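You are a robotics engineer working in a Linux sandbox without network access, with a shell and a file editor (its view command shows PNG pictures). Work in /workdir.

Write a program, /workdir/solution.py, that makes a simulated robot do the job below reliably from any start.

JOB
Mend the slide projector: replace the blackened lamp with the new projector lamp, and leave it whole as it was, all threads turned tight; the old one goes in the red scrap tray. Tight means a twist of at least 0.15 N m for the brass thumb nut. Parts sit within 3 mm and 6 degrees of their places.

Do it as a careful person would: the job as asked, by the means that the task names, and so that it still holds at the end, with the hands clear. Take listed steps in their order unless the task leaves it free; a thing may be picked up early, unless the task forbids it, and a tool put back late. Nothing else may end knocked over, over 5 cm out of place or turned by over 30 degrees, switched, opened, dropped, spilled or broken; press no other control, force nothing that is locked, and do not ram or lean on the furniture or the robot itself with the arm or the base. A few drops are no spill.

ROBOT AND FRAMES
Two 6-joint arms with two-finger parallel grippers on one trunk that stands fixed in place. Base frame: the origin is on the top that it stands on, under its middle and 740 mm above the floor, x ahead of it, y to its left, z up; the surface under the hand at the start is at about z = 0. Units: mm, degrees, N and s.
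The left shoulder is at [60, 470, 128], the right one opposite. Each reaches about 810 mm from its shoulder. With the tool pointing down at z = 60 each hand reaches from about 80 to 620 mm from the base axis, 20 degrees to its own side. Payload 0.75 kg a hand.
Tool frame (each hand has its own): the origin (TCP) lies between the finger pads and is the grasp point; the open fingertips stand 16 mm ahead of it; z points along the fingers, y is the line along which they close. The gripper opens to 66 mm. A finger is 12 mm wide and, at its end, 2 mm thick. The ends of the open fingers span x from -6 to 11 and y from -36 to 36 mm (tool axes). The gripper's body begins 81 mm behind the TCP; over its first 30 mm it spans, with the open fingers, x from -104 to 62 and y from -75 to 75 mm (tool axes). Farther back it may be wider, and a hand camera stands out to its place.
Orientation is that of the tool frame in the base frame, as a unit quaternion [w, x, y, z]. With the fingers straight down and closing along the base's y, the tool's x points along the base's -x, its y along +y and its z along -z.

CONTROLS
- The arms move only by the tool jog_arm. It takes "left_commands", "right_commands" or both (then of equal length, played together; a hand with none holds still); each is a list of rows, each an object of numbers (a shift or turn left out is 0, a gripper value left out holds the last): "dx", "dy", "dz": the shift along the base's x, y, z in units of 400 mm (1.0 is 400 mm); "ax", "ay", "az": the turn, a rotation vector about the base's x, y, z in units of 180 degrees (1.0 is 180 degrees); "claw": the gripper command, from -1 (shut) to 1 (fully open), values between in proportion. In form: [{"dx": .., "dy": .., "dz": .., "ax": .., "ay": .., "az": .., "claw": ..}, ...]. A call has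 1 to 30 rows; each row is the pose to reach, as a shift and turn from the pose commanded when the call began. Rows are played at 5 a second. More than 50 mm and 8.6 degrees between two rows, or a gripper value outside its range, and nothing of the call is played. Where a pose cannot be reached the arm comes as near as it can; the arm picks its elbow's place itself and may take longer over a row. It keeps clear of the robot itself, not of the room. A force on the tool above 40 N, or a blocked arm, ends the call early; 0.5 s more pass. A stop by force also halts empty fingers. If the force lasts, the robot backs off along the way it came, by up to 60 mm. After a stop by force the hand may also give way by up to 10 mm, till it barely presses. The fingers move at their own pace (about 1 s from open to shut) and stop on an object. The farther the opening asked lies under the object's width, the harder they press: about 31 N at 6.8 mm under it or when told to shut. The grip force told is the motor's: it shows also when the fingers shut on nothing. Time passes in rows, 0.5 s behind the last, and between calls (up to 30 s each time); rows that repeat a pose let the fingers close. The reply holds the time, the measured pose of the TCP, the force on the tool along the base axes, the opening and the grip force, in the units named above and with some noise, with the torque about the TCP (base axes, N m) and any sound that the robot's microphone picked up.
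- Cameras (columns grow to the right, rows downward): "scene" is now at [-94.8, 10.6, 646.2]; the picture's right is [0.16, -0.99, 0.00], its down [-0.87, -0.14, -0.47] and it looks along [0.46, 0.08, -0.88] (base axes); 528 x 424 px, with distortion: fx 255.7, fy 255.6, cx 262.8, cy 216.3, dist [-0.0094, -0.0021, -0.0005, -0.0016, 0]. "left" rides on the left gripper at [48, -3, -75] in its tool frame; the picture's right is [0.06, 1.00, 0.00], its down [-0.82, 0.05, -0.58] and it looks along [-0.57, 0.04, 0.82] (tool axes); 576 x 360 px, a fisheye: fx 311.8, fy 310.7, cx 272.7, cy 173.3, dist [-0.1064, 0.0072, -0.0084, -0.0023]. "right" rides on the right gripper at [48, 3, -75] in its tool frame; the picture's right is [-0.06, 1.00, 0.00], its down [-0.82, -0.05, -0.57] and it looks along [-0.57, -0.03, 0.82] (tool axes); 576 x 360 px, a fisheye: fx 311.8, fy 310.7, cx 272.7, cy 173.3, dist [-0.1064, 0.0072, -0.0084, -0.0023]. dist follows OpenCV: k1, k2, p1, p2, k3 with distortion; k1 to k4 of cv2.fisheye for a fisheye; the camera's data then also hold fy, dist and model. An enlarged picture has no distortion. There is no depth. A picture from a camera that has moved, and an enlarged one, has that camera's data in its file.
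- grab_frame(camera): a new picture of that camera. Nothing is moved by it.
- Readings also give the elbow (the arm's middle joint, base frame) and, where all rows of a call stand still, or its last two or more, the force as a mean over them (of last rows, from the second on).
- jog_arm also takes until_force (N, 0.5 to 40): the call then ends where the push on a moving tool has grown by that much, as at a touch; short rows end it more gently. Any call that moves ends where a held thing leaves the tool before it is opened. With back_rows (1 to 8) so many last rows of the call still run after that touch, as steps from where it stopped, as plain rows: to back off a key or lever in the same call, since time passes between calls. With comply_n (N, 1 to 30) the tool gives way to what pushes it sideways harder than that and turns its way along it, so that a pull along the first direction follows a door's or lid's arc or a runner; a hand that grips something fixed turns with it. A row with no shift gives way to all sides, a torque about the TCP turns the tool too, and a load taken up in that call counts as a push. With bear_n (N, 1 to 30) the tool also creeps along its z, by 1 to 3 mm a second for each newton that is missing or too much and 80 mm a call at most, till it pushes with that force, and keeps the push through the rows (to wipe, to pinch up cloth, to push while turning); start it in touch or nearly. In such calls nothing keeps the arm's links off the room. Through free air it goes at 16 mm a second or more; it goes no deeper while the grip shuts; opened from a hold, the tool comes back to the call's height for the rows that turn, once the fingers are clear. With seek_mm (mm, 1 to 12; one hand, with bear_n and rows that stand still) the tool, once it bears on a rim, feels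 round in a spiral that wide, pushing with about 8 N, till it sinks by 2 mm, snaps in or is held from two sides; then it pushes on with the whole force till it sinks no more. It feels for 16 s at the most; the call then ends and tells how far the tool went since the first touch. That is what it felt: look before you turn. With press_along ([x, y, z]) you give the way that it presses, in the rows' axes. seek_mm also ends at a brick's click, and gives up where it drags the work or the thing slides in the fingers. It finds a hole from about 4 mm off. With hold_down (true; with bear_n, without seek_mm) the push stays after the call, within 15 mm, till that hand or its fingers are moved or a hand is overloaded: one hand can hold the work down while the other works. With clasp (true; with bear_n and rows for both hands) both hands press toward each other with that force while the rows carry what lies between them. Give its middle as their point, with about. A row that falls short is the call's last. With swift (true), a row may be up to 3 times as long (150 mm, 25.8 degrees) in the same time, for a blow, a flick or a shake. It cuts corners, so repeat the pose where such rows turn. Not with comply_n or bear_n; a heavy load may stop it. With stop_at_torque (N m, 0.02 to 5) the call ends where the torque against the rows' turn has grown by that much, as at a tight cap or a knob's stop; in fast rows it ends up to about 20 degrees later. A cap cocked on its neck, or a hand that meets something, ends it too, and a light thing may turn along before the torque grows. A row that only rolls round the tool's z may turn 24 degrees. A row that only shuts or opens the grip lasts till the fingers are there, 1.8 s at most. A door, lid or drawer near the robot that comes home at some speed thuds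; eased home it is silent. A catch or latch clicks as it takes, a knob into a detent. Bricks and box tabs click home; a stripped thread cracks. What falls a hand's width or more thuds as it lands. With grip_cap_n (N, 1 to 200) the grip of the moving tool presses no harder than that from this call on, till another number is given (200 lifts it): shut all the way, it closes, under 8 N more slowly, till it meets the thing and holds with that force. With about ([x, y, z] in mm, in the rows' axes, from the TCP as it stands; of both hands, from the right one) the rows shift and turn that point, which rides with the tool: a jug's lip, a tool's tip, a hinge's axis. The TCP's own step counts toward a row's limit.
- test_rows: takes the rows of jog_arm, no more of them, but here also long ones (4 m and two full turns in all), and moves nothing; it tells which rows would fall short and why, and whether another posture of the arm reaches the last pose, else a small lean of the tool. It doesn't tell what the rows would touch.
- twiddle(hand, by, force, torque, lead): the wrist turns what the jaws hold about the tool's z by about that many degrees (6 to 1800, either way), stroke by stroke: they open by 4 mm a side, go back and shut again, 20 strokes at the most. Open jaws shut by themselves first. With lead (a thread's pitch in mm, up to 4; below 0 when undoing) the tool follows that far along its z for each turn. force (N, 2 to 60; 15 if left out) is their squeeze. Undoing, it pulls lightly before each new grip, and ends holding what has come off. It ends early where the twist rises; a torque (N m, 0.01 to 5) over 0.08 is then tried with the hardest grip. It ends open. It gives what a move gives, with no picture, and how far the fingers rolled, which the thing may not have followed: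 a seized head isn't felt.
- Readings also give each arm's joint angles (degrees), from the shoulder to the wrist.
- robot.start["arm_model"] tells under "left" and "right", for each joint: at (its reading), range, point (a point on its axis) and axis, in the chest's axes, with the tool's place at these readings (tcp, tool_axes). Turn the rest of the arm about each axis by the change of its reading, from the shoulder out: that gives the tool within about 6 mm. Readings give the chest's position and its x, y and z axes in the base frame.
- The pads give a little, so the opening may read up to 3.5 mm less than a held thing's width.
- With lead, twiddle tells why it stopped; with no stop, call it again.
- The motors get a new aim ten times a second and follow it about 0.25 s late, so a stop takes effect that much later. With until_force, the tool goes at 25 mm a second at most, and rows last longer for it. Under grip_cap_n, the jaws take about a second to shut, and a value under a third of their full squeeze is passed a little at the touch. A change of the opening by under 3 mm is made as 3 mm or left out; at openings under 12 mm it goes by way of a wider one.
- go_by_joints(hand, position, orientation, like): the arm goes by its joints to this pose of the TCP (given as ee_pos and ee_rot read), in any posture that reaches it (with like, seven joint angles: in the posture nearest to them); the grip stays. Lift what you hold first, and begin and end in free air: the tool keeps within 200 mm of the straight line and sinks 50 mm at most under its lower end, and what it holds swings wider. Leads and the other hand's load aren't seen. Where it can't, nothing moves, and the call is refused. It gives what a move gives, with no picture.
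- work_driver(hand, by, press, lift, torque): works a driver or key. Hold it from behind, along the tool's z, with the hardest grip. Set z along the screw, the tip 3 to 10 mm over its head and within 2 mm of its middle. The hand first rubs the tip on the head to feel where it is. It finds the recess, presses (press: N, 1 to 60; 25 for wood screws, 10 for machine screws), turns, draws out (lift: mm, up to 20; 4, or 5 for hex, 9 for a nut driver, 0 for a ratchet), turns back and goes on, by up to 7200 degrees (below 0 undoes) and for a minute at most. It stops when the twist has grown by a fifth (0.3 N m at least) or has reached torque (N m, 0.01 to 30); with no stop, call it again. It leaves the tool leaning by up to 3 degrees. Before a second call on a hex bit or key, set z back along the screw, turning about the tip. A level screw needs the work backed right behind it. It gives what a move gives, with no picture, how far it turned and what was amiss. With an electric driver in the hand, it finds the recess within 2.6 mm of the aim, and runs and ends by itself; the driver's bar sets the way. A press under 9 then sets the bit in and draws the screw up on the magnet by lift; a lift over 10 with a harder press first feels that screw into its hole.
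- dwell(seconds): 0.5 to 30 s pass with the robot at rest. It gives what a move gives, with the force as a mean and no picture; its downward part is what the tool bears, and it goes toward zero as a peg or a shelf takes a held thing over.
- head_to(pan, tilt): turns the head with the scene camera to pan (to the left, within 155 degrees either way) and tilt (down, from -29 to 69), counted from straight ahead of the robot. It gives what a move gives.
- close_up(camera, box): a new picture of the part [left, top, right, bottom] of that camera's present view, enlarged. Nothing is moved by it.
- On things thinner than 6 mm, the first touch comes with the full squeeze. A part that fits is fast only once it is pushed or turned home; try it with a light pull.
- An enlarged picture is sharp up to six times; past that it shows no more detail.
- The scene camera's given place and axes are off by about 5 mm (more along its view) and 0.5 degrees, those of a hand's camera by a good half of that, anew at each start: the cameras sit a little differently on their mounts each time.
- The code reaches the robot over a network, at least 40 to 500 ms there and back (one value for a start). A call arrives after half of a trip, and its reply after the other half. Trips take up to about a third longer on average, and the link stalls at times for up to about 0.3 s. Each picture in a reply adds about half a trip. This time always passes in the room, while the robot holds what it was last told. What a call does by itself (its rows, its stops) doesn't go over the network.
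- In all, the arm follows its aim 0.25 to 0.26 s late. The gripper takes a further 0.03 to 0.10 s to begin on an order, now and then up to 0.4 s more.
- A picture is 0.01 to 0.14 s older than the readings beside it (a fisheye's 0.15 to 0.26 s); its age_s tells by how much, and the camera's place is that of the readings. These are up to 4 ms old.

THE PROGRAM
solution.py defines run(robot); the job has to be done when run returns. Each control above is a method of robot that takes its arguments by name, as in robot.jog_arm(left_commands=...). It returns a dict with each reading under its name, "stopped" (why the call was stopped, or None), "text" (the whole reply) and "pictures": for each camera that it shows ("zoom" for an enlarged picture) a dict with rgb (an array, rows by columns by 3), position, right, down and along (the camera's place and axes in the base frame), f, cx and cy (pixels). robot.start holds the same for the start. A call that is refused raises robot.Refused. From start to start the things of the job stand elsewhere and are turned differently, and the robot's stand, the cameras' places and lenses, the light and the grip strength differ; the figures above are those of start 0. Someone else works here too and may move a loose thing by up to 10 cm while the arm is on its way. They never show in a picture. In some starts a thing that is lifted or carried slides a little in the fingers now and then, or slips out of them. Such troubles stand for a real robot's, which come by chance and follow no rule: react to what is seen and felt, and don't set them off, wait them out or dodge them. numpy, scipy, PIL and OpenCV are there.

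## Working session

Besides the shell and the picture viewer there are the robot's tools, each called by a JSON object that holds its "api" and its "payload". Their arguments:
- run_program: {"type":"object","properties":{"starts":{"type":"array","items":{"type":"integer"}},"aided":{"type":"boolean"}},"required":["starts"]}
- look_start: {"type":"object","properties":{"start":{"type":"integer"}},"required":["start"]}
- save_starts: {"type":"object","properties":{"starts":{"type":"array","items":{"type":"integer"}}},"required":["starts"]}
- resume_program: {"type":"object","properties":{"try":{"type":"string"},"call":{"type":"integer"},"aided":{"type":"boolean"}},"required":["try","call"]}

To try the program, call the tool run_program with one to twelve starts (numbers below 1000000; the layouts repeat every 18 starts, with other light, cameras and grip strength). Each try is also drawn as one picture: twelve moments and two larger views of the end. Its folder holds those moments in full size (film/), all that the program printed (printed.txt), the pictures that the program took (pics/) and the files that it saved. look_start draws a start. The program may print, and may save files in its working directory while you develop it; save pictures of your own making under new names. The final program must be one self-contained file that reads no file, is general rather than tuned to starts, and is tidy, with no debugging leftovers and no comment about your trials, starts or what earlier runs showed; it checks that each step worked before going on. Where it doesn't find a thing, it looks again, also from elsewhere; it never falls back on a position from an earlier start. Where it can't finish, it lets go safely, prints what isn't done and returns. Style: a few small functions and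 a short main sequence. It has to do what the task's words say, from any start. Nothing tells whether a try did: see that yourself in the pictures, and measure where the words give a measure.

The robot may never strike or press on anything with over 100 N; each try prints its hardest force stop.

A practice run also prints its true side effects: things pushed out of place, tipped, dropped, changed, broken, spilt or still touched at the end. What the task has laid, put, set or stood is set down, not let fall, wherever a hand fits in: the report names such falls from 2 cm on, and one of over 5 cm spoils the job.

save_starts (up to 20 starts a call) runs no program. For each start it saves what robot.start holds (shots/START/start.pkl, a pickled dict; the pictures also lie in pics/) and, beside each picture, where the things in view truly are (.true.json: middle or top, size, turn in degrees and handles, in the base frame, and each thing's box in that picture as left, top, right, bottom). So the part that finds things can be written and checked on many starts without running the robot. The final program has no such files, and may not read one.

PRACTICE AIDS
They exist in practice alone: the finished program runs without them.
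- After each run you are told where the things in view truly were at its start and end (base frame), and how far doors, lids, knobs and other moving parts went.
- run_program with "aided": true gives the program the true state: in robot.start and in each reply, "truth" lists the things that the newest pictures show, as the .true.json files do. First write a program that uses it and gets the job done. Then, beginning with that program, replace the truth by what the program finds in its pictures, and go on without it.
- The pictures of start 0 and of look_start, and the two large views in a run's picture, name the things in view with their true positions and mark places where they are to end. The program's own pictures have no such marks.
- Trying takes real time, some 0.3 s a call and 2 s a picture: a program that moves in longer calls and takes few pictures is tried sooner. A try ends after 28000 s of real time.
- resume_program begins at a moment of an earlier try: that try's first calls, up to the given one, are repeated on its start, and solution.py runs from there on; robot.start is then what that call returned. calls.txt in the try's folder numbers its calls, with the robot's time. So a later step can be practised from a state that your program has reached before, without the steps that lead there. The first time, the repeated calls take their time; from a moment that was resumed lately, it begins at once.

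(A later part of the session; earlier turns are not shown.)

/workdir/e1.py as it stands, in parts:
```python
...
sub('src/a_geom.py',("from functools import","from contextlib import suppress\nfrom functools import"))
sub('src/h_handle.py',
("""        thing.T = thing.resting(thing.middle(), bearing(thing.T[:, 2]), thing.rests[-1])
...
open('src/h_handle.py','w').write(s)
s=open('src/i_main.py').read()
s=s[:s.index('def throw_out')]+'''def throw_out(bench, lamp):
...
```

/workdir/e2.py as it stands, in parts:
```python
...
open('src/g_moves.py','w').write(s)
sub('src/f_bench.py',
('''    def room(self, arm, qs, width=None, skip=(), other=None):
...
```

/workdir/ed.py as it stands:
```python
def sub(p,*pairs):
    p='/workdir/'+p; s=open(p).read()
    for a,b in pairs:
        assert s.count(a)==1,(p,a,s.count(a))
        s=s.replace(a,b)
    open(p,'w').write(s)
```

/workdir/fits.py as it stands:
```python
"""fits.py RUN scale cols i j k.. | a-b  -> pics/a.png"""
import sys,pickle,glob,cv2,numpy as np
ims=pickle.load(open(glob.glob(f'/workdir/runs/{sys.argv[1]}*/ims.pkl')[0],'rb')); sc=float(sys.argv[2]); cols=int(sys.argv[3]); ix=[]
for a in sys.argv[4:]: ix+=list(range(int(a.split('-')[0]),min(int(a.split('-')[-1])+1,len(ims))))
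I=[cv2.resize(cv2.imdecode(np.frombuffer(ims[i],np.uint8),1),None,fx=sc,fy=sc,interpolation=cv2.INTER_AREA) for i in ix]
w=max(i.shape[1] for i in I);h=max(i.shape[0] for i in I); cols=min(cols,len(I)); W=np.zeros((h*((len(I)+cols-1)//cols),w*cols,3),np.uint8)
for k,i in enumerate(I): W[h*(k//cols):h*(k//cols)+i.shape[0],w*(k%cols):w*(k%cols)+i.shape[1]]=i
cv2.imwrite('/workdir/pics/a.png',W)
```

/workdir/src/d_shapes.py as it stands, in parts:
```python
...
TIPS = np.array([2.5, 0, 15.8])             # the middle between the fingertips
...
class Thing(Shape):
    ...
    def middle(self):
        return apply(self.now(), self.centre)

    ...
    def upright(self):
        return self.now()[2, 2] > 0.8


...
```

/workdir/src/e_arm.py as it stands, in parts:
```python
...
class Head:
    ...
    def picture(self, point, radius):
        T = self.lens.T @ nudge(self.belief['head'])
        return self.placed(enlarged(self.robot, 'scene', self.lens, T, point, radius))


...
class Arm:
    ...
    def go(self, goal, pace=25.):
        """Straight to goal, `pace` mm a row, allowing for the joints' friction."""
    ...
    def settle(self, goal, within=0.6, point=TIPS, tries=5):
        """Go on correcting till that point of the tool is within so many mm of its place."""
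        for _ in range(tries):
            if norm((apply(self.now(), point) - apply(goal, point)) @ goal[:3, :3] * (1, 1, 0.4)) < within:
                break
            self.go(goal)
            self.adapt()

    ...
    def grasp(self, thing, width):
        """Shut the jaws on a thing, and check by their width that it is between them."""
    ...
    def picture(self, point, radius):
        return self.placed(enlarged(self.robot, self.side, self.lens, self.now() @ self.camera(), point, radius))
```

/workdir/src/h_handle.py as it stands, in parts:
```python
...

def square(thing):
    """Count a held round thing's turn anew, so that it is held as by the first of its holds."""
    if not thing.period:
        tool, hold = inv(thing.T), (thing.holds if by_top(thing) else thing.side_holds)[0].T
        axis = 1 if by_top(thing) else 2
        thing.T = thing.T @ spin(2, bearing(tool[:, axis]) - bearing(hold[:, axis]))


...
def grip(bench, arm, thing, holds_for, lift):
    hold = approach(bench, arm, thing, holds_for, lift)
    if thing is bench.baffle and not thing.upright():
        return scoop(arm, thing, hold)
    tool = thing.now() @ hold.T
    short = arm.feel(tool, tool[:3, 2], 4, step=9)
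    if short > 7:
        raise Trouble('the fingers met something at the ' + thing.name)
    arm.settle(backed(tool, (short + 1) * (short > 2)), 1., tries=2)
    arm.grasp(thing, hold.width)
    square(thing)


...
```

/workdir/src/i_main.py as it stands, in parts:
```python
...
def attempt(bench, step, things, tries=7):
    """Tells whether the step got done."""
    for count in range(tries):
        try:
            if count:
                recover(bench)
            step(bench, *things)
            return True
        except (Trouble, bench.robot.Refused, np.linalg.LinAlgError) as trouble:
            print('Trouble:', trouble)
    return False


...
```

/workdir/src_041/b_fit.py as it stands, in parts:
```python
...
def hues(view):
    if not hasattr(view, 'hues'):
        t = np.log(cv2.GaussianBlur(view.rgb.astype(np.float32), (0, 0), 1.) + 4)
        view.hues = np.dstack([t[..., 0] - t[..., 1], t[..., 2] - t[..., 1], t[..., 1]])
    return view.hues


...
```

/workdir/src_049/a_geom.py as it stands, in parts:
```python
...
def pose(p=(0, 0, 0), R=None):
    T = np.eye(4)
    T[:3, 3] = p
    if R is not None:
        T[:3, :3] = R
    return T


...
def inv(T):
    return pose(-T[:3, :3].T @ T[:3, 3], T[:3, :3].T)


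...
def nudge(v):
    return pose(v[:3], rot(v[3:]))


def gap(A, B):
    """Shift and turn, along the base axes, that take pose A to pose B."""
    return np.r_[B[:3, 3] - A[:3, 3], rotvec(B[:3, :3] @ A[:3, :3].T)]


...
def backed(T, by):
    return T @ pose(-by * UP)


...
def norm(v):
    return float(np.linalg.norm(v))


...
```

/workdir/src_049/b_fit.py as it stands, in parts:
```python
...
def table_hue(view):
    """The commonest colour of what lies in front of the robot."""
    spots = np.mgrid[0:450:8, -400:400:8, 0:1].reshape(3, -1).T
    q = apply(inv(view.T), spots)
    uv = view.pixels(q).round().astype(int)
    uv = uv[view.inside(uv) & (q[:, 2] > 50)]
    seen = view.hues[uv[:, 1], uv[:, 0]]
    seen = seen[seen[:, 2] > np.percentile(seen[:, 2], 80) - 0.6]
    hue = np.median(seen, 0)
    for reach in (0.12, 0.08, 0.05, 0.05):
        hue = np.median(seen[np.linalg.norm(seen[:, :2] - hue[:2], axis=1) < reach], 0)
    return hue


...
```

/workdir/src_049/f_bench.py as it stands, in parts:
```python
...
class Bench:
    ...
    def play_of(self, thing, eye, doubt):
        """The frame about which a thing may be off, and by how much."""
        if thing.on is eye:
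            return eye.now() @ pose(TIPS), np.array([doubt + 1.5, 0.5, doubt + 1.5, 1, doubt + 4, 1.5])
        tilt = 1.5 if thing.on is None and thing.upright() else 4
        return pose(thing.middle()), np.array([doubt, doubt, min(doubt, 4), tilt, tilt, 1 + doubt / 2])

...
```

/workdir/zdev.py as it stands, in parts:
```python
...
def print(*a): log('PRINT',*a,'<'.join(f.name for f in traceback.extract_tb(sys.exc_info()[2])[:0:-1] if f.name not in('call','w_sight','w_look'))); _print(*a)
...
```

View /workdir/pics/a.png

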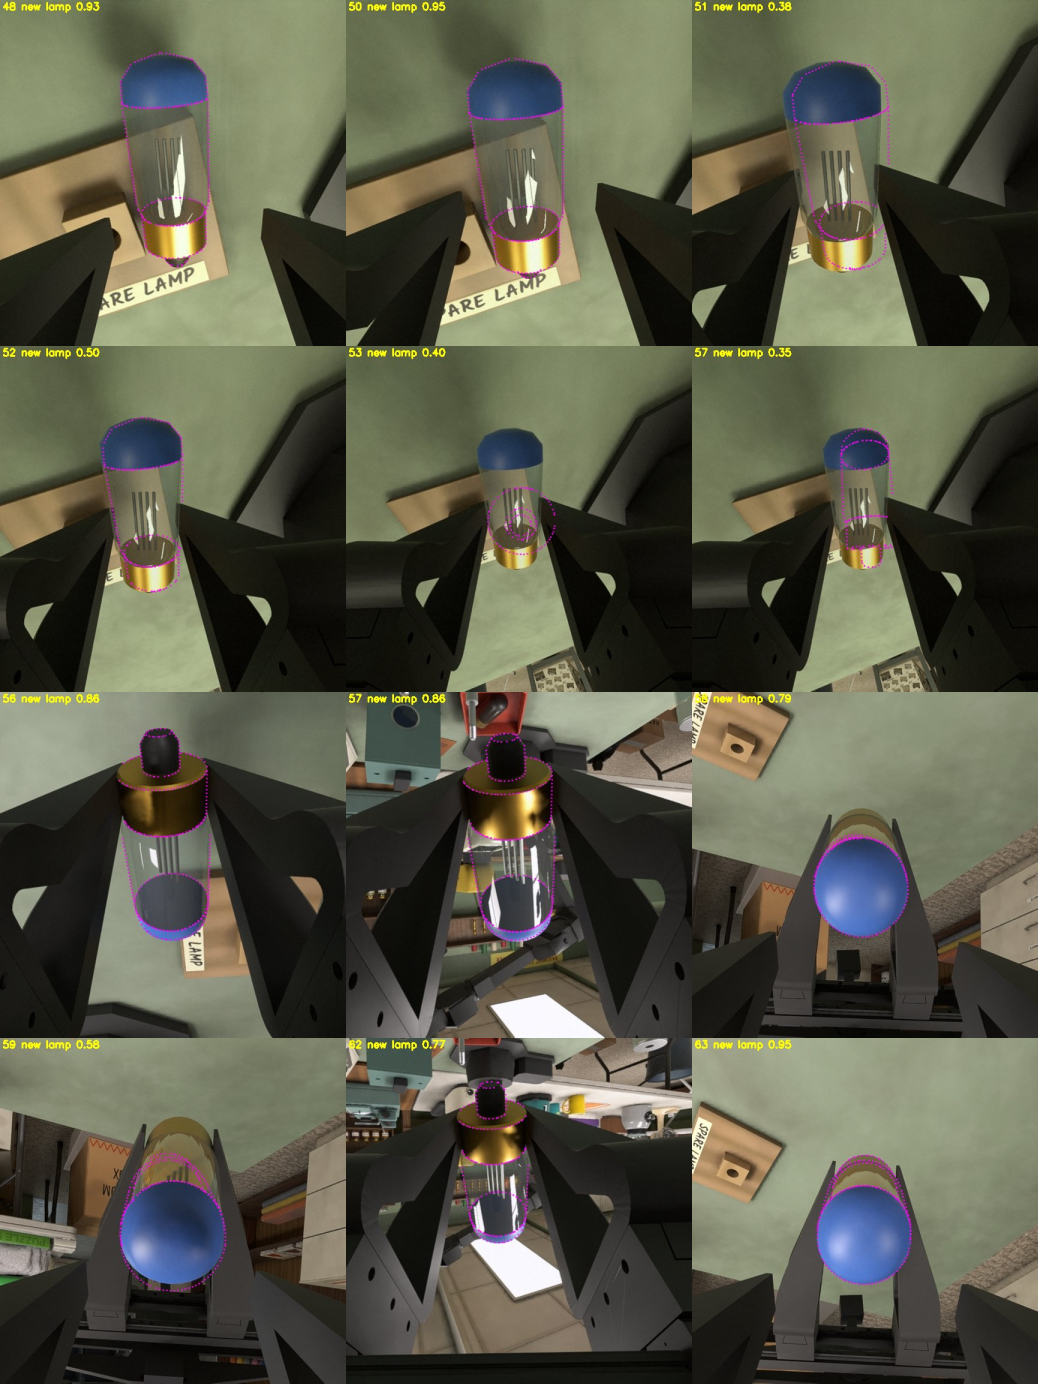

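```bash
cd /workdir && L=runs/052_start500015/log.txt; grep -n "MISFIT chimney" $L | cut -c1-200; grep -n -B14 "PRINT Trouble: the fingers missed" $L | cut -c1-190; echo; grep -n -B5 "PRINT Trouble: the thumb nut" runs/052_start600015/log.txt | cut -c1-220; ls runs/045*/ | head -20; grep -n "hood" runs/045_start300010/solution.py | grep -v "^.*key=" | cut -c1-170 | head -50
```

```text
582:MISFIT chimney [2.8 2. ] [ 1.21 -4.96  2.03 -1.87 -0.7  -0.55] err [-3.6  2.3 -2.2] tilt [0]
643:MISFIT chimney [1.3 0.4] [ 0.36  0.23  1.31  0.4  -0.08 -0.02] err [-2.7  0.5 -1.6] tilt [0]
648-705.4 l swing<swing<reach B[ 63.6 244.5  85.1] ln[-0.7 -0.6] j6 77 lag F[-0.1, -4.7, -0.2] Mz0.07 w27.5/0.0  
649-  FIT86 l look<measure<approach 0.95 n666 0.1s  | heat baffle 0.97 [-1.8  5.4 -4.6 -0.4 -1.3 -0.5]
650-   -> heat baffle [ 58.8 249.5  10.4] axis [-0.01  0.02  1.  ] yaw -7 err [-1.8  0.5 -1.4] tilt [0]
651-706.4 l jaws<approach<grip B[ 63.5 244.8  84.8] ln[-0.7 -0.6] j6 77 lag[-0.8 -1.3  2.9 -0.9] F[1.2, -4.2, 0.0] Mz0.07 w27.5/0.0  
652-707.5 l go<reach<approach B[ 61.  250.4  46.5] ln[ 0.6 -0.9] j6 79 lag[-1.1 -0.9  0.  -0.2] F[1.4, 0.7, 1.3] Mz-0.02 w27.5/0.0  
653-  FIT87 l look<measure<approach 0.77 n644 0.0s  | heat baffle 0.89 [ 1.9 -2.8 -1.7 -0.1  0.5  0.3]
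654-   -> heat baffle [ 60.7 246.7   8.7] axis [-0.    0.02  1.  ] yaw -7 err [-3.7  3.3  0.3] tilt [0]
655-708.4 l go<settle<approach B[ 63.2 247.8  44.2] ln[ 0.3 -0.7] j6 78 lag[ 1.1 -7.5  4.4  0.4] F[-0.9, 4.4, 0.7] Mz0.03 w27.5/0.1  
656-709.4 l go<feel<grip B[ 63.7 247.2  35.1] ln[ 0.2 -0.9] j6 78 lag[ 0.4 -0.7  0.3  0.5] F[-0.5, -1.1, 1.8] Mz-0.02 w27.5/0.0  
657-710.6 l go<feel<grip B[ 63.6 247.7  25.2] ln[ 0.2 -0.9] j6 79 lag[-1.5 -1.4  1.3 -0.5] F[0.3, -1.6, 1.6] Mz0.05 w27.5/0.0  
658-711.8 l go<feel<grip B[ 63.6 247.4  24. ] ln[ 0.2 -1.1] j6 78 lag[-1.6 -0.9 -5.2 -0.6] F[0.7, 8.7, 33.1] Mz0.15 w26.5/4.6  
659-717.4 l jaws<grasp<grip B[ 63.6 247.2  23.9] ln[ 0.3 -1.1] j6 78 lag[-1.6 -0.7 -5.1 -0.4] F[0.3, 6.1, 31.9] Mz0.06 w20.4/33.0  
660-718.2 l jaws<grasp<grip B[ 63.6 247.2  23.9] ln[ 0.3 -1.1] j6 78 lag[-1.6 -0.7 -5.1 -0.4] F[0.5, 5.8, 31.7] Mz0.03 w20.4/33.4  
661-719.1 l jaws<grasp<grip B[ 63.4 243.9  24.1] ln[ 0.2 -1.9] j6 78 lag[-1.4  2.7 -5.3 -0.4] F[1.1, 2.4, 26.3] Mz0.1 w26.9/1.5  
662:PRINT Trouble: the fingers missed the heat baffle grasp<grip<pick<pick_up<fetch<put_on

113-142.9 l jaws<onto_nut<unscrew B[177.5 197.4  71.9] ln[0.4 0.1] j6 161 lag[ 1.9 -6.2  7.6 -0.2] F[0.0, -0.5, -2.4] Mz0.02 w32.8/0.1  
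114-144.2 l swing<swing<reach B[169.5 217.5 141.5] ln[0.6 0.1] j6 161 lag F[0.4, 0.3, -3.4] Mz-0.05 w32.8/0.1  
115-149.0 l swing<swing<reach P[-62.7  30.1 309.2] ln[-0.1  0. ] j6 -160 lag F[-1.9, 5.2, -4.6] Mz0.05 w32.8/0.2  
116-150.1 l swing<swing<reach P[ -0.   36.6 222.3] ln[0.1 0.1] j6 -160 lag F[0.0, -0.5, 1.9] Mz-0.03 w32.8/0.1  
117-  FIT20 l sight<onto_nut<unscrew 0.85 n587 0.1s cam [-0.8  3.8 -2.3 -0.1 -0.1 -0. ] | thumb nut 0.55 [-2.8  2.6  2.7  3.6 -0.5  0. ] | hood 0.98 [-0.  -0.1 -0.1  0.  -0.  -0. ]
118:PRINT Trouble: the thumb nut is not where it should be lose<sight<onto_nut<unscrew<take_off
calls.txt
film
film.png
ims.pkl
log.txt
pics
printed.txt
q.pkl
raw.pkl
solution.py
states.pkl
666:def make_hood():
670:    return Thing('hood', pieces, 'teal', 180, (np.eye(4), tipped(90, 47), tipped(90, 53) @ spin(2, 90)),
1087:        self.hood, self.baffle, self.chimney = make_hood(), make_baffle(), make_chimney()
1089:        parts = [*self.nuts, self.hood, self.baffle, self.chimney, self.old]
1105:        """The parts on a thing, but for those under the hood."""
1106:        return [t for t in ([*self.nuts, self.hood] if self.hood.on is thing else self.things) if t.on is thing]
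1166:        projector, shown = self.projector, self.hood if self.hood.on is eye else part
1168:                           radius + 2 * doubt + 25 * (self.hood.on is eye))
1225:        large = [self.projector, self.hood] + [self.board, self.tray] * (thing.period > 0)
1484:    bench.main = nearest_arm(bench, bench.hood.middle())
1896:    if part is bench.hood:
1917:NUT_GAP = 33        # the jaws' opening over a nut; the hood's handle is near
1929:    rooms = bench.rooms(arm, [np.r_[q[:5], a] for a in angles], NUT_GAP, [nut, bench.hood])
2025:    rating = rate_path(bench, bench.main, goals, hold.width, [*bench.nuts, bench.hood, part])
2031:    for part in (bench.hood, bench.baffle):
2079:    covers = [*bench.nuts, bench.hood, bench.baffle, bench.chimney]
2140:OPT_SEED=2; OPT_THINGS='hood hood'
2263:def calibrate(b,arm): _cal(b,arm); x=b.belief[arm.side]; log('CAL',arm.side,x[:6],x[24:30],x[30:],b.projector.T[:2,3],bearing(b.projector.T[:,0]),*tr(b.hood))
2276:        st.update(start=start,cov=b.belief.cov.copy(),holds=[[tuple(h) for h in t.holds] for t in (b.hood,b.baffle)],maps=(None if b.bare is None else np.float16(b.b
2286:        for t,h in zip((b.hood,b.baffle),st['holds']): t.holds=[Hold(*x) for x in h]
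```

```bash
cd /workdir && sed -n 666,680p runs/045_start300010/solution.py; grep -n "def stand_up" -A32 runs/045_start300010/solution.py; grep "DROP\|PRINT\|TEST\|TRUTH" runs/045_start300010/log.txt | cut -c1-200; python3 fits.py 052_start500015 0.6 3 86 87 88 && cp pics/a.png pics/a1.png && python3 fits.py 052_start600015 0.6 3 20 21 22 && python3 -c "
import cv2,numpy as np
a,b=cv2.imread('pics/a1.png'),cv2.imread('pics/a.png'); cv2.imwrite('pics/a.png',np.vstack([a,b]))"; grep -n "MISFIT chimney" -B3 runs/052_start500015/log.txt | head -4 | cut -c1-250;  sed -n 663,672p runs/052_start500015/log.txt | cut -c1-200
```

```text
def make_hood():
    pieces = [box((-47, 47), (-53, 53), (0, 128), tint='teal'),
              box((-28, 28), (-12, 12), (127, 145.3), 3, tint='dark')]
    tilts, steep = (0, -12, 12, -22, 22, -32, 32), (-40, 40, -52, 52, -65, 65)
    return Thing('hood', pieces, 'teal', 180, (np.eye(4), tipped(90, 47), tipped(90, 53) @ spin(2, 90)),
                 seat=flat(0, 0, 34), mouths=(107, 15), squeeze=200, weight=1.,
                 holds=from_above(129, 24, (0, 180), tilts) + from_above(129, 56, (90, 270), tilts[1:]),
                 odd_holds=from_above(129, 24, (0, 180), steep) + from_above(129, 56, (90, 270), steep))


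def make_baffle():
    slots = [Mark([(-30, y - 0.9, 1.5), (30, y - 0.9, 1.5), (30, y + 0.9, 1.5), (-30, y + 0.9, 1.5)], UP)
             for y in (-26, -20, -14, 14, 20, 26)]
    holes = [Mark(ring(3.7, 0, (0, y)), -UP) for y in (-38, 38)]
    pieces = [box((-41, 41), (-47, 47), (0, 1.5), tint='copper'), box((-18, 18), (-6, 6), (0, 17), 2)]
DROP hood [ -6. 201. 256.] v [ 7. -7. -0.] ['heard: thud']
PRINT Trouble: the hood is not where it should be lose<drop_now<drop_test
PRINT Trouble: the hood is not to be found find<find_again<recover
TRUTH hood [([-213.0, 147.0, 50.0], 75.0, 90)] believed [-93.  19.  46.] [ 0.36  0.93 -0.01]
PRINT Trouble: the hood is not to be found find<check<look_over<pick_up<fetch<drop_test
TESTFAIL hood [([-213.0, 147.0, 50.0], 75.0, 90)]
PRINT Trouble: the hood is not to be found find<check<look_over<pick_up<fetch<drop_test
PRINT Trouble: the hood is not to be found find<check<look_over<pick_up<fetch<drop_test
PRINT Trouble: the hood is not to be found find<check<look_over<pick_up<fetch<drop_test
TESTFAIL hood [([-213.0, 147.0, 50.0], 75.0, 90)]
PRINT Done. 
579-643.3 l jaws<let_go<seat P[  0.1   1.4 128.6] ln[-0.1 -1.3] j6 150 lag[ 2.6 -1.   5.6  0.4] F[-0.6, 1.7, 0.7] Mz-0.02 w58.8/0.1  
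580-644.8 l go<let_go<seat P[ -0.    0.6 169.5] ln[-0.2 -1.4] j6 150 lag[ 3.3 -1.8 15.   0.3] F[-1.4, 0.3, -3.8] Mz-0.02 w58.8/0.2  
581-  FIT78 l sight<misfit<misfit 0.81 n815 0.1s cam [-0.3 -1.7  2.2  0.  -0.1 -0.1] | chimney 0.84 [ 1.4  0.1  0.4 -0.9 -1.  -0.2]
582:MISFIT chimney [2.8 2. ] [ 1.21 -4.96  2.03 -1.87 -0.7  -0.55] err [-3.6  2.3 -2.2] tilt [0]
720.1 l jaws<withdraw<back_off B[ 62.9 240.7  24.4] ln[ 0.1 -2.7] j6 78 lag[-0.9  6.  -5.5 -0.2] F[-0.4, -2.4, 16.3] Mz-0.01 w36.0/0.2  
721.5 l go<feel<withdraw B[ 62.6 243.9  30. ] ln[ 0.1 -1.6] j6 78 lag[-0.1 -7.   6.5  0. ] F[-1.2, 0.0, -4.6] Mz0.04 w37.1/0.0  
722.4 l go<feel<withdraw B[ 64.5 243.8  35.8] ln[ 0.1 -1.6] j6 78 lag[ 0.7 -6.6  6.9  0.4] F[-0.8, 1.0, -4.0] Mz0.06 w37.1/0.0  
723.4 l go<feel<withdraw B[ 61.8 244.7  41.6] ln[ 0.3 -1.5] j6 79 lag[ 0.6 -7.3  7.2 -0.2] F[1.0, -1.0, -4.3] Mz0.02 w37.1/0.1  
724.3 l go<feel<withdraw B[ 62.7 244.1  48.8] ln[ 0.4 -1.9] j6 78 lag[ 1.8 -6.3  6.1  0.3] F[-0.6, 0.5, -3.5] Mz0.01 w37.1/0.0  
725.3 l go<feel<withdraw B[ 63.  244.6  54.4] ln[ 0.3 -1.9] j6 78 lag[ 1.4 -6.4  6.6  0.3] F[-0.8, 1.0, -3.9] Mz0.01 w37.1/0.0  
726.1 l go<feel<withdraw B[ 63.3 244.9  59. ] ln[ 0.3 -1.9] j6 78 lag[ 1.1 -6.5  7.1  0.4] F[0.1, 0.5, -3.4] Mz-0.02 w37.1/0.1  
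726.8 l jaws<withdraw<back_off B[ 63.4 244.7  59.1] ln[ 0.3 -1.9] j6 78 lag[ 1.  -6.3  7.   0.4] F[-0.6, 0.1, -3.7] Mz0.0 w37.1/0.2  
727.8 l jaws<approach<grip B[ 63.3 244.6  59.4] ln[ 0.2 -1.9] j6 78 lag[ 1.1 -6.2  6.7  0.2] F[-0.5, 0.0, -3.6] Mz-0.05 w25.8/0.1  
728.8 l go<reach<approach B[ 62.3 246.8  79.2] ln[ 0.  -1.1] j6 78 lag[-0.9 -5.5  6.7 -0. ] F[0.3, -0.5, -2.7] Mz-0.02 w25.8/0.0  
```

View /workdir/pics/a.png

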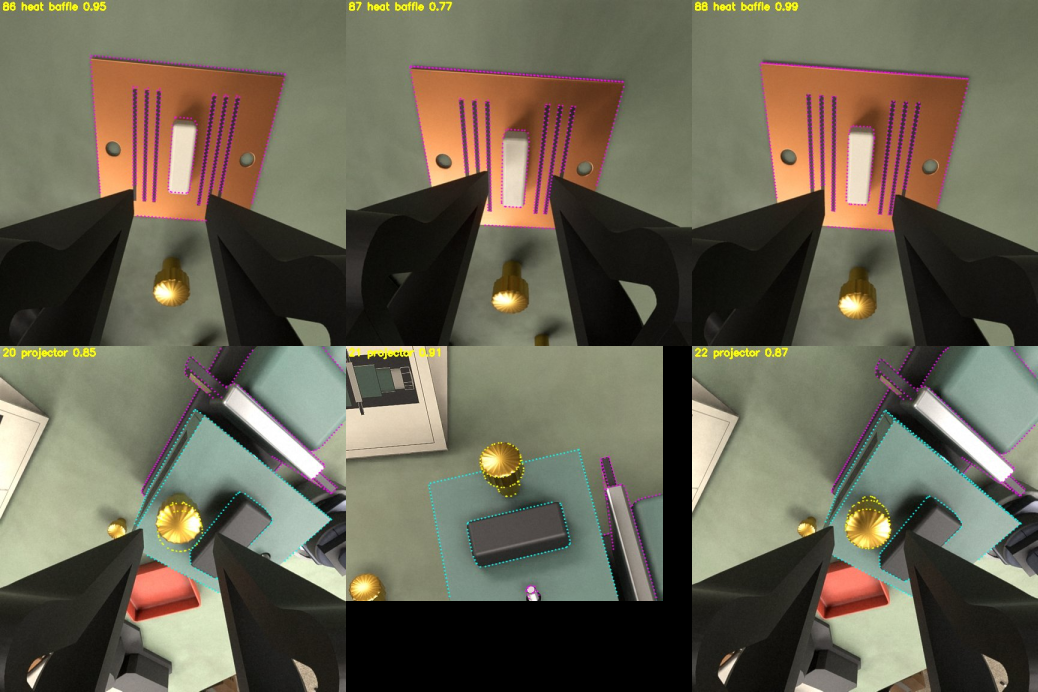

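```bash
cd /workdir && sed -n 672,694p runs/052_start500015/log.txt | cut -c1-180; grep -n "STEP 4" -A60 runs/052_start500015/log.txt | grep "put\|let_go\|check" | cut -c1-190; grep CAL runs/052_start500015/log.txt | cut -c1-220
```

```text
728.8 l go<reach<approach B[ 62.3 246.8  79.2] ln[ 0.  -1.1] j6 78 lag[-0.9 -5.5  6.7 -0. ] F[0.3, -0.5, -2.7] Mz-0.02 w25.8/0.0  
  FIT88 l look<measure<approach 0.99 n722 0.0s  | heat baffle 1.00 [-0.3 -1.5  5.8  0.6  0.8  0.2]
   -> heat baffle [ 60.4 245.2  14.5] axis [0.01 0.01 1.  ] yaw -7 err [-3.4  2.8 -5.5] tilt [0]
729.7 l jaws<approach<grip B[ 62.  246.7  79.9] ln[-0.1 -1. ] j6 78 lag[-0.6 -5.4  6.  -0.2] F[-0.2, 0.4, -3.5] Mz-0.04 w25.8/0.1  
730.8 l go<reach<approach B[ 62.9 245.2  50.9] ln[-0.7 -0.5] j6 77 lag[ 1.4 -0.5 -0.1 -0.2] F[-0.8, -0.5, 1.8] Mz0.04 w25.8/0.1  
  FIT89 l look<measure<approach 0.99 n635 0.0s  | heat baffle 1.00 [ 0.5 -1.7 -4.6 -0.2 -0.1 -0. ]
   -> heat baffle [ 60.9 243.6   9.9] axis [0.01 0.01 1.  ] yaw -7 err [-3.9  4.4 -0.9] tilt [0]
731.7 l go<settle<approach B[ 62.7 243.7  46.6] ln[-0.7 -0.5] j6 77 lag[-0.1 -0.5 -0.5 -0.7] F[1.2, -0.2, 1.8] Mz0.08 w25.8/0.1  
732.5 l go<settle<approach B[ 64.1 244.1  45.1] ln[-0.7 -0.6] j6 77 lag[ 1.7 -0.9  0.7  0.1] F[-0.2, -1.8, 0.2] Mz0.11 w25.8/0.1  
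733.5 l go<feel<grip B[ 64.1 243.8  36.1] ln[-0.2 -0.5] j6 78 lag[-1.  -1.   0.2 -0.5] F[1.6, -0.9, 2.5] Mz0.0 w25.8/0.0  
734.6 l go<feel<grip B[ 63.6 243.4  26.2] ln[-0.6 -0.5] j6 77 lag[ 0.8 -0.5  1.1  0. ] F[-0.7, -1.7, 1.4] Mz0.05 w25.8/0.1  
735.4 l go<feel<grip B[ 63.8 243.6  23.5] ln[-0.5 -0.7] j6 77 lag[-0.9 -0.6 -3.5 -0.4] F[1.5, 6.3, 28.3] Mz-0.06 w25.8/0.1  
736.5 l jaws<grasp<grip B[ 63.7 242.5  23.8] ln[-0.4 -0.9] j6 77 lag[-0.9  0.6 -3.8 -0.3] F[1.2, 5.5, 25.4] Mz0.07 w11.2/32.6  
737.3 l jaws<grasp<grip B[ 63.7 242.5  23.8] ln[-0.4 -0.9] j6 77 lag[-0.9  0.6 -3.8 -0.3] F[1.3, 5.6, 24.8] Mz0.08 w11.2/33.7  
739.3 l go<lift_out<pick B[ 63.9 243.1  31.1] ln[-0.3 -0.5] j6 77 lag[-0.7 -8.   8.  -0.3] F[0.0, 0.3, -5.4] Mz-0.04 w11.2/33.1  
740.1 l go<settle<lift_out B[ 64.1 242.   32.5] ln[-0.3 -0.7] j6 77 lag[ 0.8 -6.6  6.5  0.4] F[-0.6, 0.0, -5.2] Mz-0.03 w11.2/33.4  
741.3 l go<lift_out<pick B[ 63.7 242.2  53.5] ln[-0.4 -0.7] j6 77 lag[ 1.  -6.8  7.7  0.9] F[-0.6, 1.0, -5.3] Mz-0.09 w11.2/32.8  
  FIT90 l look<check_hold<lift_out 0.98 n493 0.0s  | heat baffle 1.00 [ 0.2 -1.5 -3.2  0.2 -0.3 -0.2]
   -> heat baffle [ 60.7 241.9  42.6] axis [0.   0.01 1.  ] yaw -7 inhand [0.6 0.5 3.5] [-0. -0. -1.] err [-3.7  3.1 -3.6] tilt [0]
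746.5 l carry<swing<swing P[ -3.3  56.8 289.9] ln[-0.1 -0.2] j6 79 lag[ 1.3 -0.4  8.   0.4] F[-2.3, 4.1, -5.3] Mz-0.03 w11.2/33.1  
747.3 l swing<swing<lower_in P[ -3.2  57.  290.4] ln[-0.2 -0. ] j6 79 lag F[-1.7, 3.1, -5.6] Mz-0.03 w11.2/33.0  
749.4 l carry<swing<swing P[  2.4   2.1 205.7] ln[-0.1 -0.2] j6 79 lag[ 0.9 -1.6  3.7  0. ] F[0.6, -1.3, 1.1] Mz0.07 w11.2/32.5  
750.2 l swing<swing<lower_in P[  2.5   1.5 203.1] ln[-0.2  0. ] j6 79 lag F[-0.7, 2.2, -0.7] Mz0.06 w11.2/32.9  
262-  FIT35 l look<check_hold<lift_out 0.98 n479 0.1s  | heat baffle 1.00 [ 0.2  0.  -2.8 -0.1  0.1  0.1]
265-328.9 l swing<swing<put P[ -3.5  58.8 291.2] ln[ 0.2 -0.5] j6 79 lag F[-0.1, 0.7, -5.1] Mz0.0 w11.2/33.1  
267-334.6 l swing<swing<put B[ 60.8 241.6  63.3] ln[ 0.4 -0.4] j6 79 lag F[0.8, -0.2, -2.5] Mz0.0 w11.2/32.8  
268-  FIT36 l look<check_hold<put 0.98 n463 0.1s  | heat baffle 1.00 [-0.1 -0.  -0.   0.  -0.1 -0. ]
270-336.1 l go<put<park B[ 62.5 238.7  34.1] ln[ 0.2 -0.1] j6 79 lag[ 0.7  0.6 -0.1  0.1] F[0.1, -0.9, 1.2] Mz0.04 w11.2/33.0  
271-337.1 l go<feel<put B[ 61.5 239.6  31.9] ln[ 0.1 -0.3] j6 79 lag[-0.7  0.1  0.6 -0.1] F[1.0, -0.2, 1.0] Mz0.02 w11.2/33.2  
272-338.1 l go<feel<put B[ 61.9 241.1  29.3] ln[ 0.1 -0.3] j6 79 lag[ 1.9 -1.1  0.1  0. ] F[-1.0, -0.4, 1.0] Mz0.16 w11.2/32.6  
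273-338.8 l go<feel<put B[ 62.1 240.   26.5] ln[ 0.2 -0.3] j6 79 lag[ 1.7 -1.4  1.2  0.3] F[-0.3, -0.3, 1.2] Mz-0.05 w11.2/33.1  
274-339.8 l go<feel<put B[ 62.5 240.3  23.8] ln[ 0.2 -0.6] j6 79 lag[ 1.1 -0.2  0.6  0.3] F[-0.7, -0.2, 4.6] Mz-0.05 w11.2/33.9  
275-341.0 l go<feel<put B[ 62.1 239.8  23.9] ln[ 0.2 -0.6] j6 79 lag[-0.6 -6.1  1.2 -0.6] F[0.7, 6.6, 8.4] Mz-0.01 w11.2/32.8  
276-342.3 l go<feel<put B[ 62.4 239.8  23.8] ln[ 0.2 -0.7] j6 79 lag[-0.9  0.5 -4.3 -0.6] F[2.0, 7.1, 29.9] Mz0.07 w11.2/33.5  
277-343.1 l go<put<park B[ 62.4 239.8  23.8] ln[ 0.2 -0.7] j6 79 lag[-0.8 -0.4 -0.2 -0.6] F[0.9, -2.0, 8.0] Mz0.04 w11.2/32.9  
278-344.1 l jaws<let_go<put B[ 62.2 237.9  23.5] ln[ 0.3 -1.3] j6 79 lag[-0.7  1.5  0.2 -0.4] F[1.2, -3.8, 6.4] Mz0.07 w25.2/0.0  
279-345.4 l go<let_go<put B[ 61.3 238.2  63.1] ln[ 0.2 -1.4] j6 79 lag[-0.6 -6.4  7.7 -0. ] F[1.6, -0.4, -3.6] Mz-0.06 w25.2/0.0  
280-  FIT37 l look<check<park 0.99 n669 0.2s  | heat baffle 1.00 [ 0.3  4.8  2.2  0.1  0.6 -0.1]
300-  FIT40 l look<check_hold<lift_out 0.81 n382 0.1s  | chimney 0.94 [-0.2 -0.9 -1.2  0.   0.5  0. ]
303-368.5 l swing<swing<put B[167.  180.8 369.9] ln[ 0.5 -1. ] j6 148 lag F[-0.3, -0.3, -4.1] Mz-0.01 w44.5/18.4  
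305-374.4 l swing<swing<put B[317.7 281.5 140. ] ln[-0.1  0.7] j6 149 lag F[2.0, -1.8, -0.2] Mz0.03 w44.5/18.3  
306-  FIT41 l look<check_hold<put 0.79 n376 0.1s  | chimney 0.89 [-0.1 -0.  -0.  -0.1 -0.1  0.2]
CAL left [ 0.87  0.51 -0.46  0.79 -1.25  4.84] [ 0.16  0.97  0.57 -0.3   0.01 -0.05] [-0.49  0.16 -0.7  -0.13  0.08 -0.2 ] [189.93 100.6 ] 13.208202947098458 err [-0.9  2.4  0.3] tilt [0]
CAL right [-1.15  0.07 -0.27  3.85 -0.77  1.07] [-0.32  0.89 -0.7   0.27  0.07  0.01] [ 2.31 -1.83  4.62  0.22 -0.23  0.23] [190.68  99.24] 13.462439962465197 err [-1.7  3.8  0.3] tilt [0]
```

```bash
cd /workdir && python3 - <<'EOF'
from ed import sub
sub('src/b_fit.py',
('''    seen = view.hues[uv[:, 1], uv[:, 0]]
''','''    seen = view.hues[uv[:, 1], uv[:, 0]] if len(uv) > 100 else view.hues[::4, ::4].reshape(-1, 3)
'''),
('''        hue = np.median(seen[np.linalg.norm(seen[:, :2] - hue[:2], axis=1) < reach], 0)
''','''        off = np.linalg.norm(seen[:, :2] - hue[:2], axis=1)
        hue = np.median(seen[off <= max(reach, off.min())], 0)
'''),
('''"""The commonest colour of what lies in front of the robot."""''','''"""The commonest colour of what lies in front of the robot or, if that is not in view, of the whole picture."""'''))
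sub('src/f_bench.py',
('''        tilt = 1.5 if thing.on is None and thing.upright() else 4
''','''        if isinstance(thing.on, Arm):
            return pose(thing.middle()), np.array([doubt, doubt, doubt, 1.5, 1.5, 1.5])
        tilt = 1.5 if thing.on is None and thing.upright() else 4
'''))
sub('src/h_handle.py',
('''    arm.settle(backed(tool, (short + 1) * (short > 2)), 1., tries=2)
    arm.grasp(thing, hold.width)
    square(thing)
''','''    if short > 2 or arm.push > 15:
        arm.go(backed(tool, short + 1))
    else:
        arm.settle(tool, 1., tries=2)
    arm.grasp(thing, hold.width)
    centre(thing, hold)
    square(thing)
'''),
('''def square(thing):''','''def centre(thing, hold):
    """Allow for the shut jaws having brought a thing into their middle and square to their faces."""
    off = gap(pose(TIPS), thing.T @ hold.T @ pose(TIPS))
    thing.T = pose(TIPS) @ nudge(off * (1, 0, 1, 0, 1, 0)) @ pose(-TIPS) @ inv(hold.T)


def square(thing):'''))
sub('src/i_main.py',
('''        except (Trouble, bench.robot.Refused, np.linalg.LinAlgError) as trouble:''','''        except (Trouble, bench.robot.Refused, ValueError, IndexError) as trouble:'''))
EOF
grep -n "hood" runs/052_start600015/log.txt | grep FIT | cut -c1-90 | awk '{print $2,$3,$4,$5}' | tr '\n' ';' | cut -c1-1500; python3 fits.py 052_start600015 0.6 4 29 80 84 91 && cp pics/a.png pics/a1.png; ls runs/052_start600015/pics | tail -12
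```

```text
FIT0 h look<spot<survey 0.82;FIT1 h sight<survey<prepare 0.93;FIT2 l sight<calibrate<calibrate 0.91;FIT3 l sight<calibrate<calibrate 0.89;FIT4 l sight<calibrate<calibrate 0.89;FIT5 l sight<calibrate<calibrate 0.87;FIT6 l sight<calibrate<calibrate 0.83;FIT7 r sight<calibrate<calibrate 0.85;FIT8 r sight<calibrate<calibrate 0.84;FIT9 r sight<calibrate<calibrate 0.79;FIT10 r sight<calibrate<calibrate 0.87;FIT11 r sight<calibrate<calibrate 0.92;FIT16 l sight<onto_nut<unscrew 0.91;FIT20 l sight<onto_nut<unscrew 0.85;FIT21 h sight<find_again<recover 0.91;FIT22 l sight<onto_nut<unscrew 0.87;FIT26 l sight<measure<approach 0.96;FIT27 l sight<measure<approach 0.92;FIT28 l look<check_hold<lift_out 0.97;FIT29 l look<check_hold<put 0.97;FIT30 l look<check<park 0.96;FIT80 l look<measure<approach 0.96;FIT81 l look<measure<approach 0.97;FIT82 l look<check_hold<lift_out 0.95;FIT83 h look<spot<find 0.24;FIT84 h look<spot<find 0.52;FIT85 h look<spot<find 0.33;FIT86 h look<spot<find 0.22;FIT87 h look<spot<find 0.24;FIT88 h look<spot<find 0.53;FIT89 h look<spot<find 0.33;FIT90 h look<spot<find 0.43;FIT91 l look<spot<find 0.38;FIT92 l look<spot<find 0.36;FIT93 l look<spot<find 0.48;FIT94 l look<spot<find 0.41;FIT95 l look<spot<find 0.31;FIT96 l look<spot<find 0.38;FIT97 l look<spot<find 0.30;FIT98 l look<spot<find 0.32;FIT100 l look<spot<find 0.75;FIT101 l look<spot<find 0.80;FIT102 l look<spot<find 0.41;FIT103 l look<measure<approach 0.24;
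662_right.json
662_right.png
664_right.json
664_right.png
667_left.json
667_left.png
668_zoom.json
668_zoom.png
671_zoom.json
671_zoom.png
672_left.json
672_left.png
```

```bash
cd /workdir && python3 fits.py 052_start600015 0.55 4 29 84 100 101 103 && cp pics/a.png pics/a1.png; python3 - <<'EOF'
import cv2,numpy as np,glob
a=cv2.imread('pics/a1.png')
fs=['runs/052_start600015/pics/667_left.png']+sorted(glob.glob('runs/045_start300010/pics/*zoom.png'))[-40::8]
I=[cv2.resize(cv2.imread(f),(316,316)) for f in fs]
a[316:632,316:316*4]=np.hstack(I[:3])[:a.shape[0]-316,:316*3]
cv2.imwrite('pics/a.png',a); print(a.shape,fs)
EOF
```

```text
(634, 1268, 3) ['runs/052_start600015/pics/667_left.png', 'runs/045_start300010/pics/625_zoom.png', 'runs/045_start300010/pics/652_zoom.png', 'runs/045_start300010/pics/675_zoom.png', 'runs/045_start300010/pics/714_zoom.png', 'runs/045_start300010/pics/726_zoom.png']
```

View /workdir/pics/a.png

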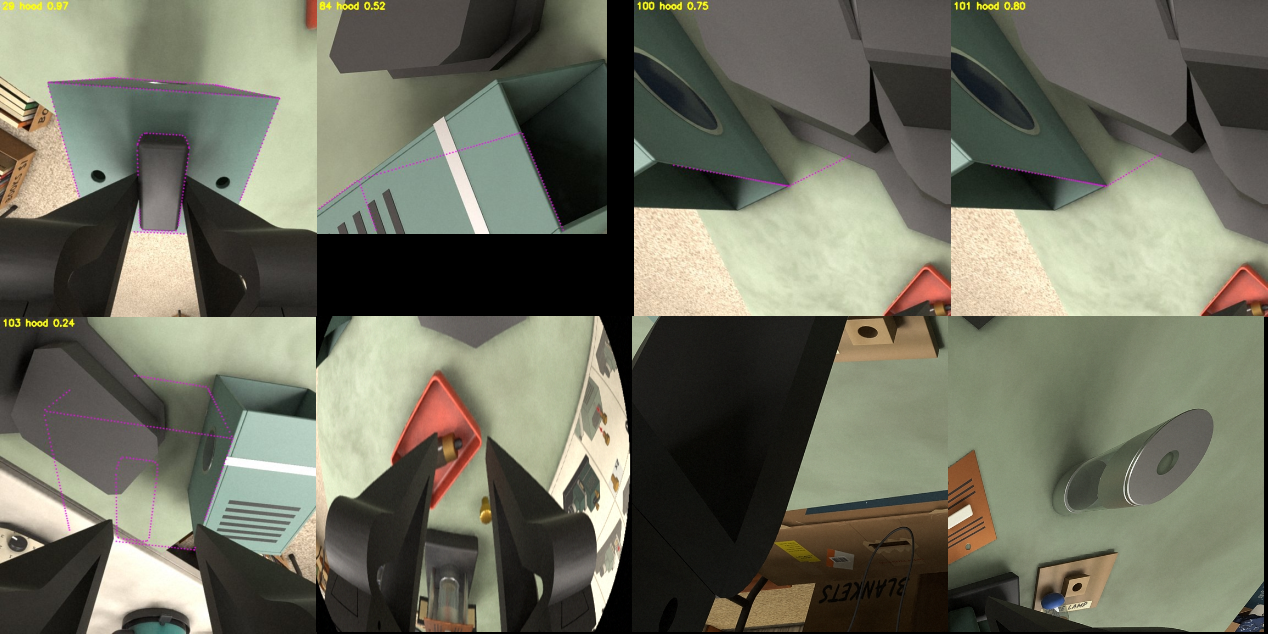

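```bash
cd /workdir && cat dev.py | head -30; sed -n 1,150p src/b_fit.py
```

```text
import json,pickle,glob,os,sys,time
from PIL import Image
for _f in sorted(glob.glob('/workdir/src/[a-y]_*.py')): exec(compile(open(_f).read(),_f,'exec'))
np.set_printoptions(precision=2,suppress=True,linewidth=200)
def loadpic(path):
    path=path.replace('.png','')
    d=json.load(open(path+'.json')); d['rgb']=np.array(Image.open(path+'.png').convert('RGB'))
    return View(d)
def crop(im,box,scale,grid=20):
    if isinstance(im,str): im=np.array(Image.open(im).convert('RGB'))
    l,t,r,b=box
    c=cv2.resize(im[t:b,l:r],None,fx=scale,fy=scale,interpolation=cv2.INTER_CUBIC)
    if grid:
      for x in range((l//grid+1)*grid,r,grid):
        X=int((x-l+.5)*scale); cv2.line(c,(X,0),(X,8),(255,255,0),1); cv2.putText(c,str(x),(X-10,20),0,.35,(255,255,0))
      for y in range((t//grid+1)*grid,b,grid):
        Y=int((y-t+.5)*scale); cv2.line(c,(0,Y),(8,Y),(255,255,0),1); cv2.putText(c,str(y),(10,Y+4),0,.35,(255,255,0))
    return c
def overlay(view,things,scale=1.5,step=4,gain=1.0,used=None):
    im=cv2.resize(np.clip(view.rgb*gain,0,255).astype(np.uint8),None,fx=scale,fy=scale,interpolation=cv2.INTER_CUBIC)
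    rows=outline(view,things,used if used is not None else range(len(things)),step)
    if len(rows):
      uv=view.pixels(placed(rows,[T for _,T in things]))
      cols=[(255,0,255),(255,255,0),(0,255,255),(255,60,60),(80,255,80),(255,255,255)]
      for r,p in zip(rows,uv):
        p=(p+.5)*scale-.5
        cv2.circle(im,(int(p[0]*16),int(p[1]*16)),10,cols[int(r[0])%6],-1,cv2.LINE_AA,4)
    return im
def sheet(ims,out='pics/a.png',cols=3):
    w=max(i.shape[1] for i in ims);h=max(i.shape[0] for i in ims)


# ---------------------------------------------------------------- shapes, and fitting them to pictures

class Solid:
    """A convex piece. Its sharp edges always show, its blunt ones only as an outline."""

    def __init__(self, pts, tint=None, sharp=40., hides=True, shows=True):
        self.pts = np.asarray(pts, float)
        self.tint, self.hides, self.shows = tint, hides, shows
        hull = ConvexHull(self.pts)
        self.planes = np.unique(hull.equations.round(5) + (0, 0, 0, 0.1), axis=0)
        face, corner = np.nonzero(hull.neighbors > np.arange(len(hull.neighbors))[:, None])
        sides = np.stack([hull.equations[face, :3], hull.equations[hull.neighbors[face, corner], :3]], 1)
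        ends = np.stack([hull.simplices[face, (corner + 1) % 3], hull.simplices[face, (corner + 2) % 3]], 1)
        bend = (sides[:, 0] * sides[:, 1]).sum(1)
        real = bend < 0.99999
        self.ends, self.sides = ends[real], sides[real]
        self.sharp = bend[real] < np.cos(np.radians(sharp))
        self.centre = (self.pts.max(0) + self.pts.min(0)) / 2
        self.radius = np.linalg.norm(self.pts - self.centre, axis=1).max()

    def edges(self, eye):
        facing = np.einsum('nsk,nk->ns', self.sides, eye - self.pts[self.ends[:, 0]]) > 0
        return self.ends[(facing[:, 0] != facing[:, 1]) | (self.sharp & facing[:, 0])]

    def span(self, eye, rays):
        """Where the rays enter and leave the piece, in units of their length."""
        slope = rays @ self.planes[:, :3].T
        with np.errstate(divide='ignore', invalid='ignore'):
            t = -(self.planes[:, :3] @ eye + self.planes[:, 3]) / np.where(slope == 0, 1e-12, slope)
        return np.where(slope < 0, t, -1e9).max(1), np.where(slope >= 0, t, 1e9).min(1)


class Mark:
    """A closed line on a surface that faces along `normal`: a hole's rim or a slot."""
    hides, shows, tint = False, True, None

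    def __init__(self, pts, normal):
        self.pts, self.normal = np.asarray(pts, float), np.asarray(normal, float)
        i = np.arange(len(self.pts))
        self.ends = np.stack([i, (i + 1) % len(self.pts)], 1)

    def edges(self, eye):
        return self.ends[unit(eye - self.pts[self.ends[:, 0]]) @ self.normal > 0.08]


def box(x, y, z, round_=0., **kw):
    corners = np.array([(a, b, c) for a in x for b in y for c in z], float)
    if not round_:
        return Solid(corners, **kw)
    out = np.sign(corners - corners.mean(0))
    ball = unit([(i, j, 3 - i - j) for i in range(4) for j in range(4 - i)])
    return Solid(((corners - round_ * out)[:, None] + round_ * out[:, None] * ball).reshape(-1, 3), **kw)


def ring(r, h, at=(0, 0), axis='z', n=32):
    a = np.arange(n) * 2 * np.pi / n
    u, v, w = at[0] + r * np.cos(a), at[1] + r * np.sin(a), np.full(n, float(h))
    return np.column_stack({'z': (u, v, w), 'x': (w, u, v), 'y': (u, w, v)}[axis])


def lathe(profile, at=(0, 0), axis='z', n=32, **kw):
    """A round piece from its (radius, height) pairs."""
    return Solid(np.vstack([ring(r, h, at, axis, n) for r, h in profile]), **kw)


def hidden(things, q):
    """Which of the points q lie behind a piece of things = [(pieces, pose)], all in the camera's frame."""
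    out = np.zeros(len(q), bool)
    far = np.linalg.norm(q, axis=1)
    for pieces, T in things:
        eye, rays = inv(T)[:3, 3], (q / far[:, None]) @ T[:3, :3]
        for s in pieces:
            if s.hides:
                to = s.centre - eye
                near = np.nonzero(~out & (to @ to - (rays @ to) ** 2 < s.radius ** 2))[0]
                if len(near):
                    enter, leave = s.span(eye, rays[near])
                    out[near[np.minimum(leave, far[near]) - np.maximum(enter, 0) > 0.8]] = True
    return out


def outline(view, things, used, step):
    """Points about `step` pixels apart on the visible edges of the used things.

    Rows: thing, piece, first corner, second corner, way between them, point (3), way ahead (3)."""
    rows = []
    for k in used:
        pieces, T = things[k]
        eye = inv(T)[:3, 3]
        for j, s in enumerate(pieces):
            ends = s.edges(eye) if s.shows else ()
            if not len(ends):
                continue
            a, b = s.pts[ends[:, 0]], s.pts[ends[:, 1]]
            qa, qb = apply(T, a), apply(T, b)
            size = np.linalg.norm(view.pixels(qa) - view.pixels(qb), axis=1)
            size = np.where((qa[:, 2] > 8) & (qb[:, 2] > 8), np.minimum(size, 2000), 0)
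            total = np.cumsum(size)
            at = np.arange(step / 2, total[-1], step)
            e = np.searchsorted(total, at)
            t = (1 - (total[e] - at) / size[e])[:, None]
            rows.append(np.column_stack([np.full(len(e), k), np.full(len(e), j), ends[e], t,
                                         a[e] + t * (b[e] - a[e]), unit(b[e] - a[e])]))
    rows = np.vstack(rows) if rows else np.zeros((0, 11))
    q = placed(rows, [T for _, T in things])
    keep = view.inside(view.pixels(q), 3) & (q[:, 2] > 0.42 * np.linalg.norm(q, axis=1))
    rows, q = rows[keep], q[keep]
    return rows[~hidden(things, q)]


def placed(rows, poses, ahead=0.):
    """The points of an outline, for these poses of the things."""
    T = np.asarray(poses)[rows[:, 0].astype(int)]
    return np.einsum('nij,nj->ni', T[:, :3, :3], rows[:, 5:8] + ahead * rows[:, 8:11]) + T[:, :3, 3]


def across(view, rows, poses, reach):
    """Pixels and normals of outline points, and the strength of edges up to `reach` pixels to both sides."""
    uv = view.pixels(placed(rows, poses))
    along = unit(view.pixels(placed(rows, poses, 0.2)) - uv)
    normal = along[:, ::-1] * (1, -1)
    s = np.arange(-reach - 2, reach + 3)
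    total = 0
    for side in (-2, -1, 0, 1, 2):
        at = (uv + side * along)[:, None] + s[None, :, None] * normal[:, None]
        total = total + cv2.remap(view.tones, at.astype(np.float32), None, cv2.INTER_LINEAR,
                                  borderMode=cv2.BORDER_REPLICATE) / 5
    return uv, normal, np.linalg.norm(total[:, 2:] - total[:, :-2], axis=2) / 2


EDGE = 0.022        # strength from which a change of tone counts as an edge


def match(view, rows, poses, spread):
    """For each outline point the likeliest edge: its pixel, the normal and a weight."""
    reach = int(2.5 * spread + 2)
    uv, normal, g = across(view, rows, poses, reach)
    mid = g[:, 1:-1]
    s = np.arange(-reach, reach + 1)
    clear = mid ** 2 / (mid ** 2 + (2 * EDGE) ** 2)
    peak = (mid >= g[:, :-2]) & (mid > g[:, 2:]) & (mid > EDGE / 2)
    score = np.where(peak, clear, 0) * np.exp(-0.5 * (s / spread) ** 2)
    best, i = score.argmax(1), np.arange(len(uv))
    lo, top, hi = g[i, best], g[i, best + 1], g[i, best + 2]
    off = s[best] + np.clip(0.5 * (hi - lo) / np.maximum(2 * top - lo - hi, 1e-9), -0.5, 0.5)
    return uv + off[:, None] * normal, normal, np.where(score[i, best] > 0, clear[i, best], 0)
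```

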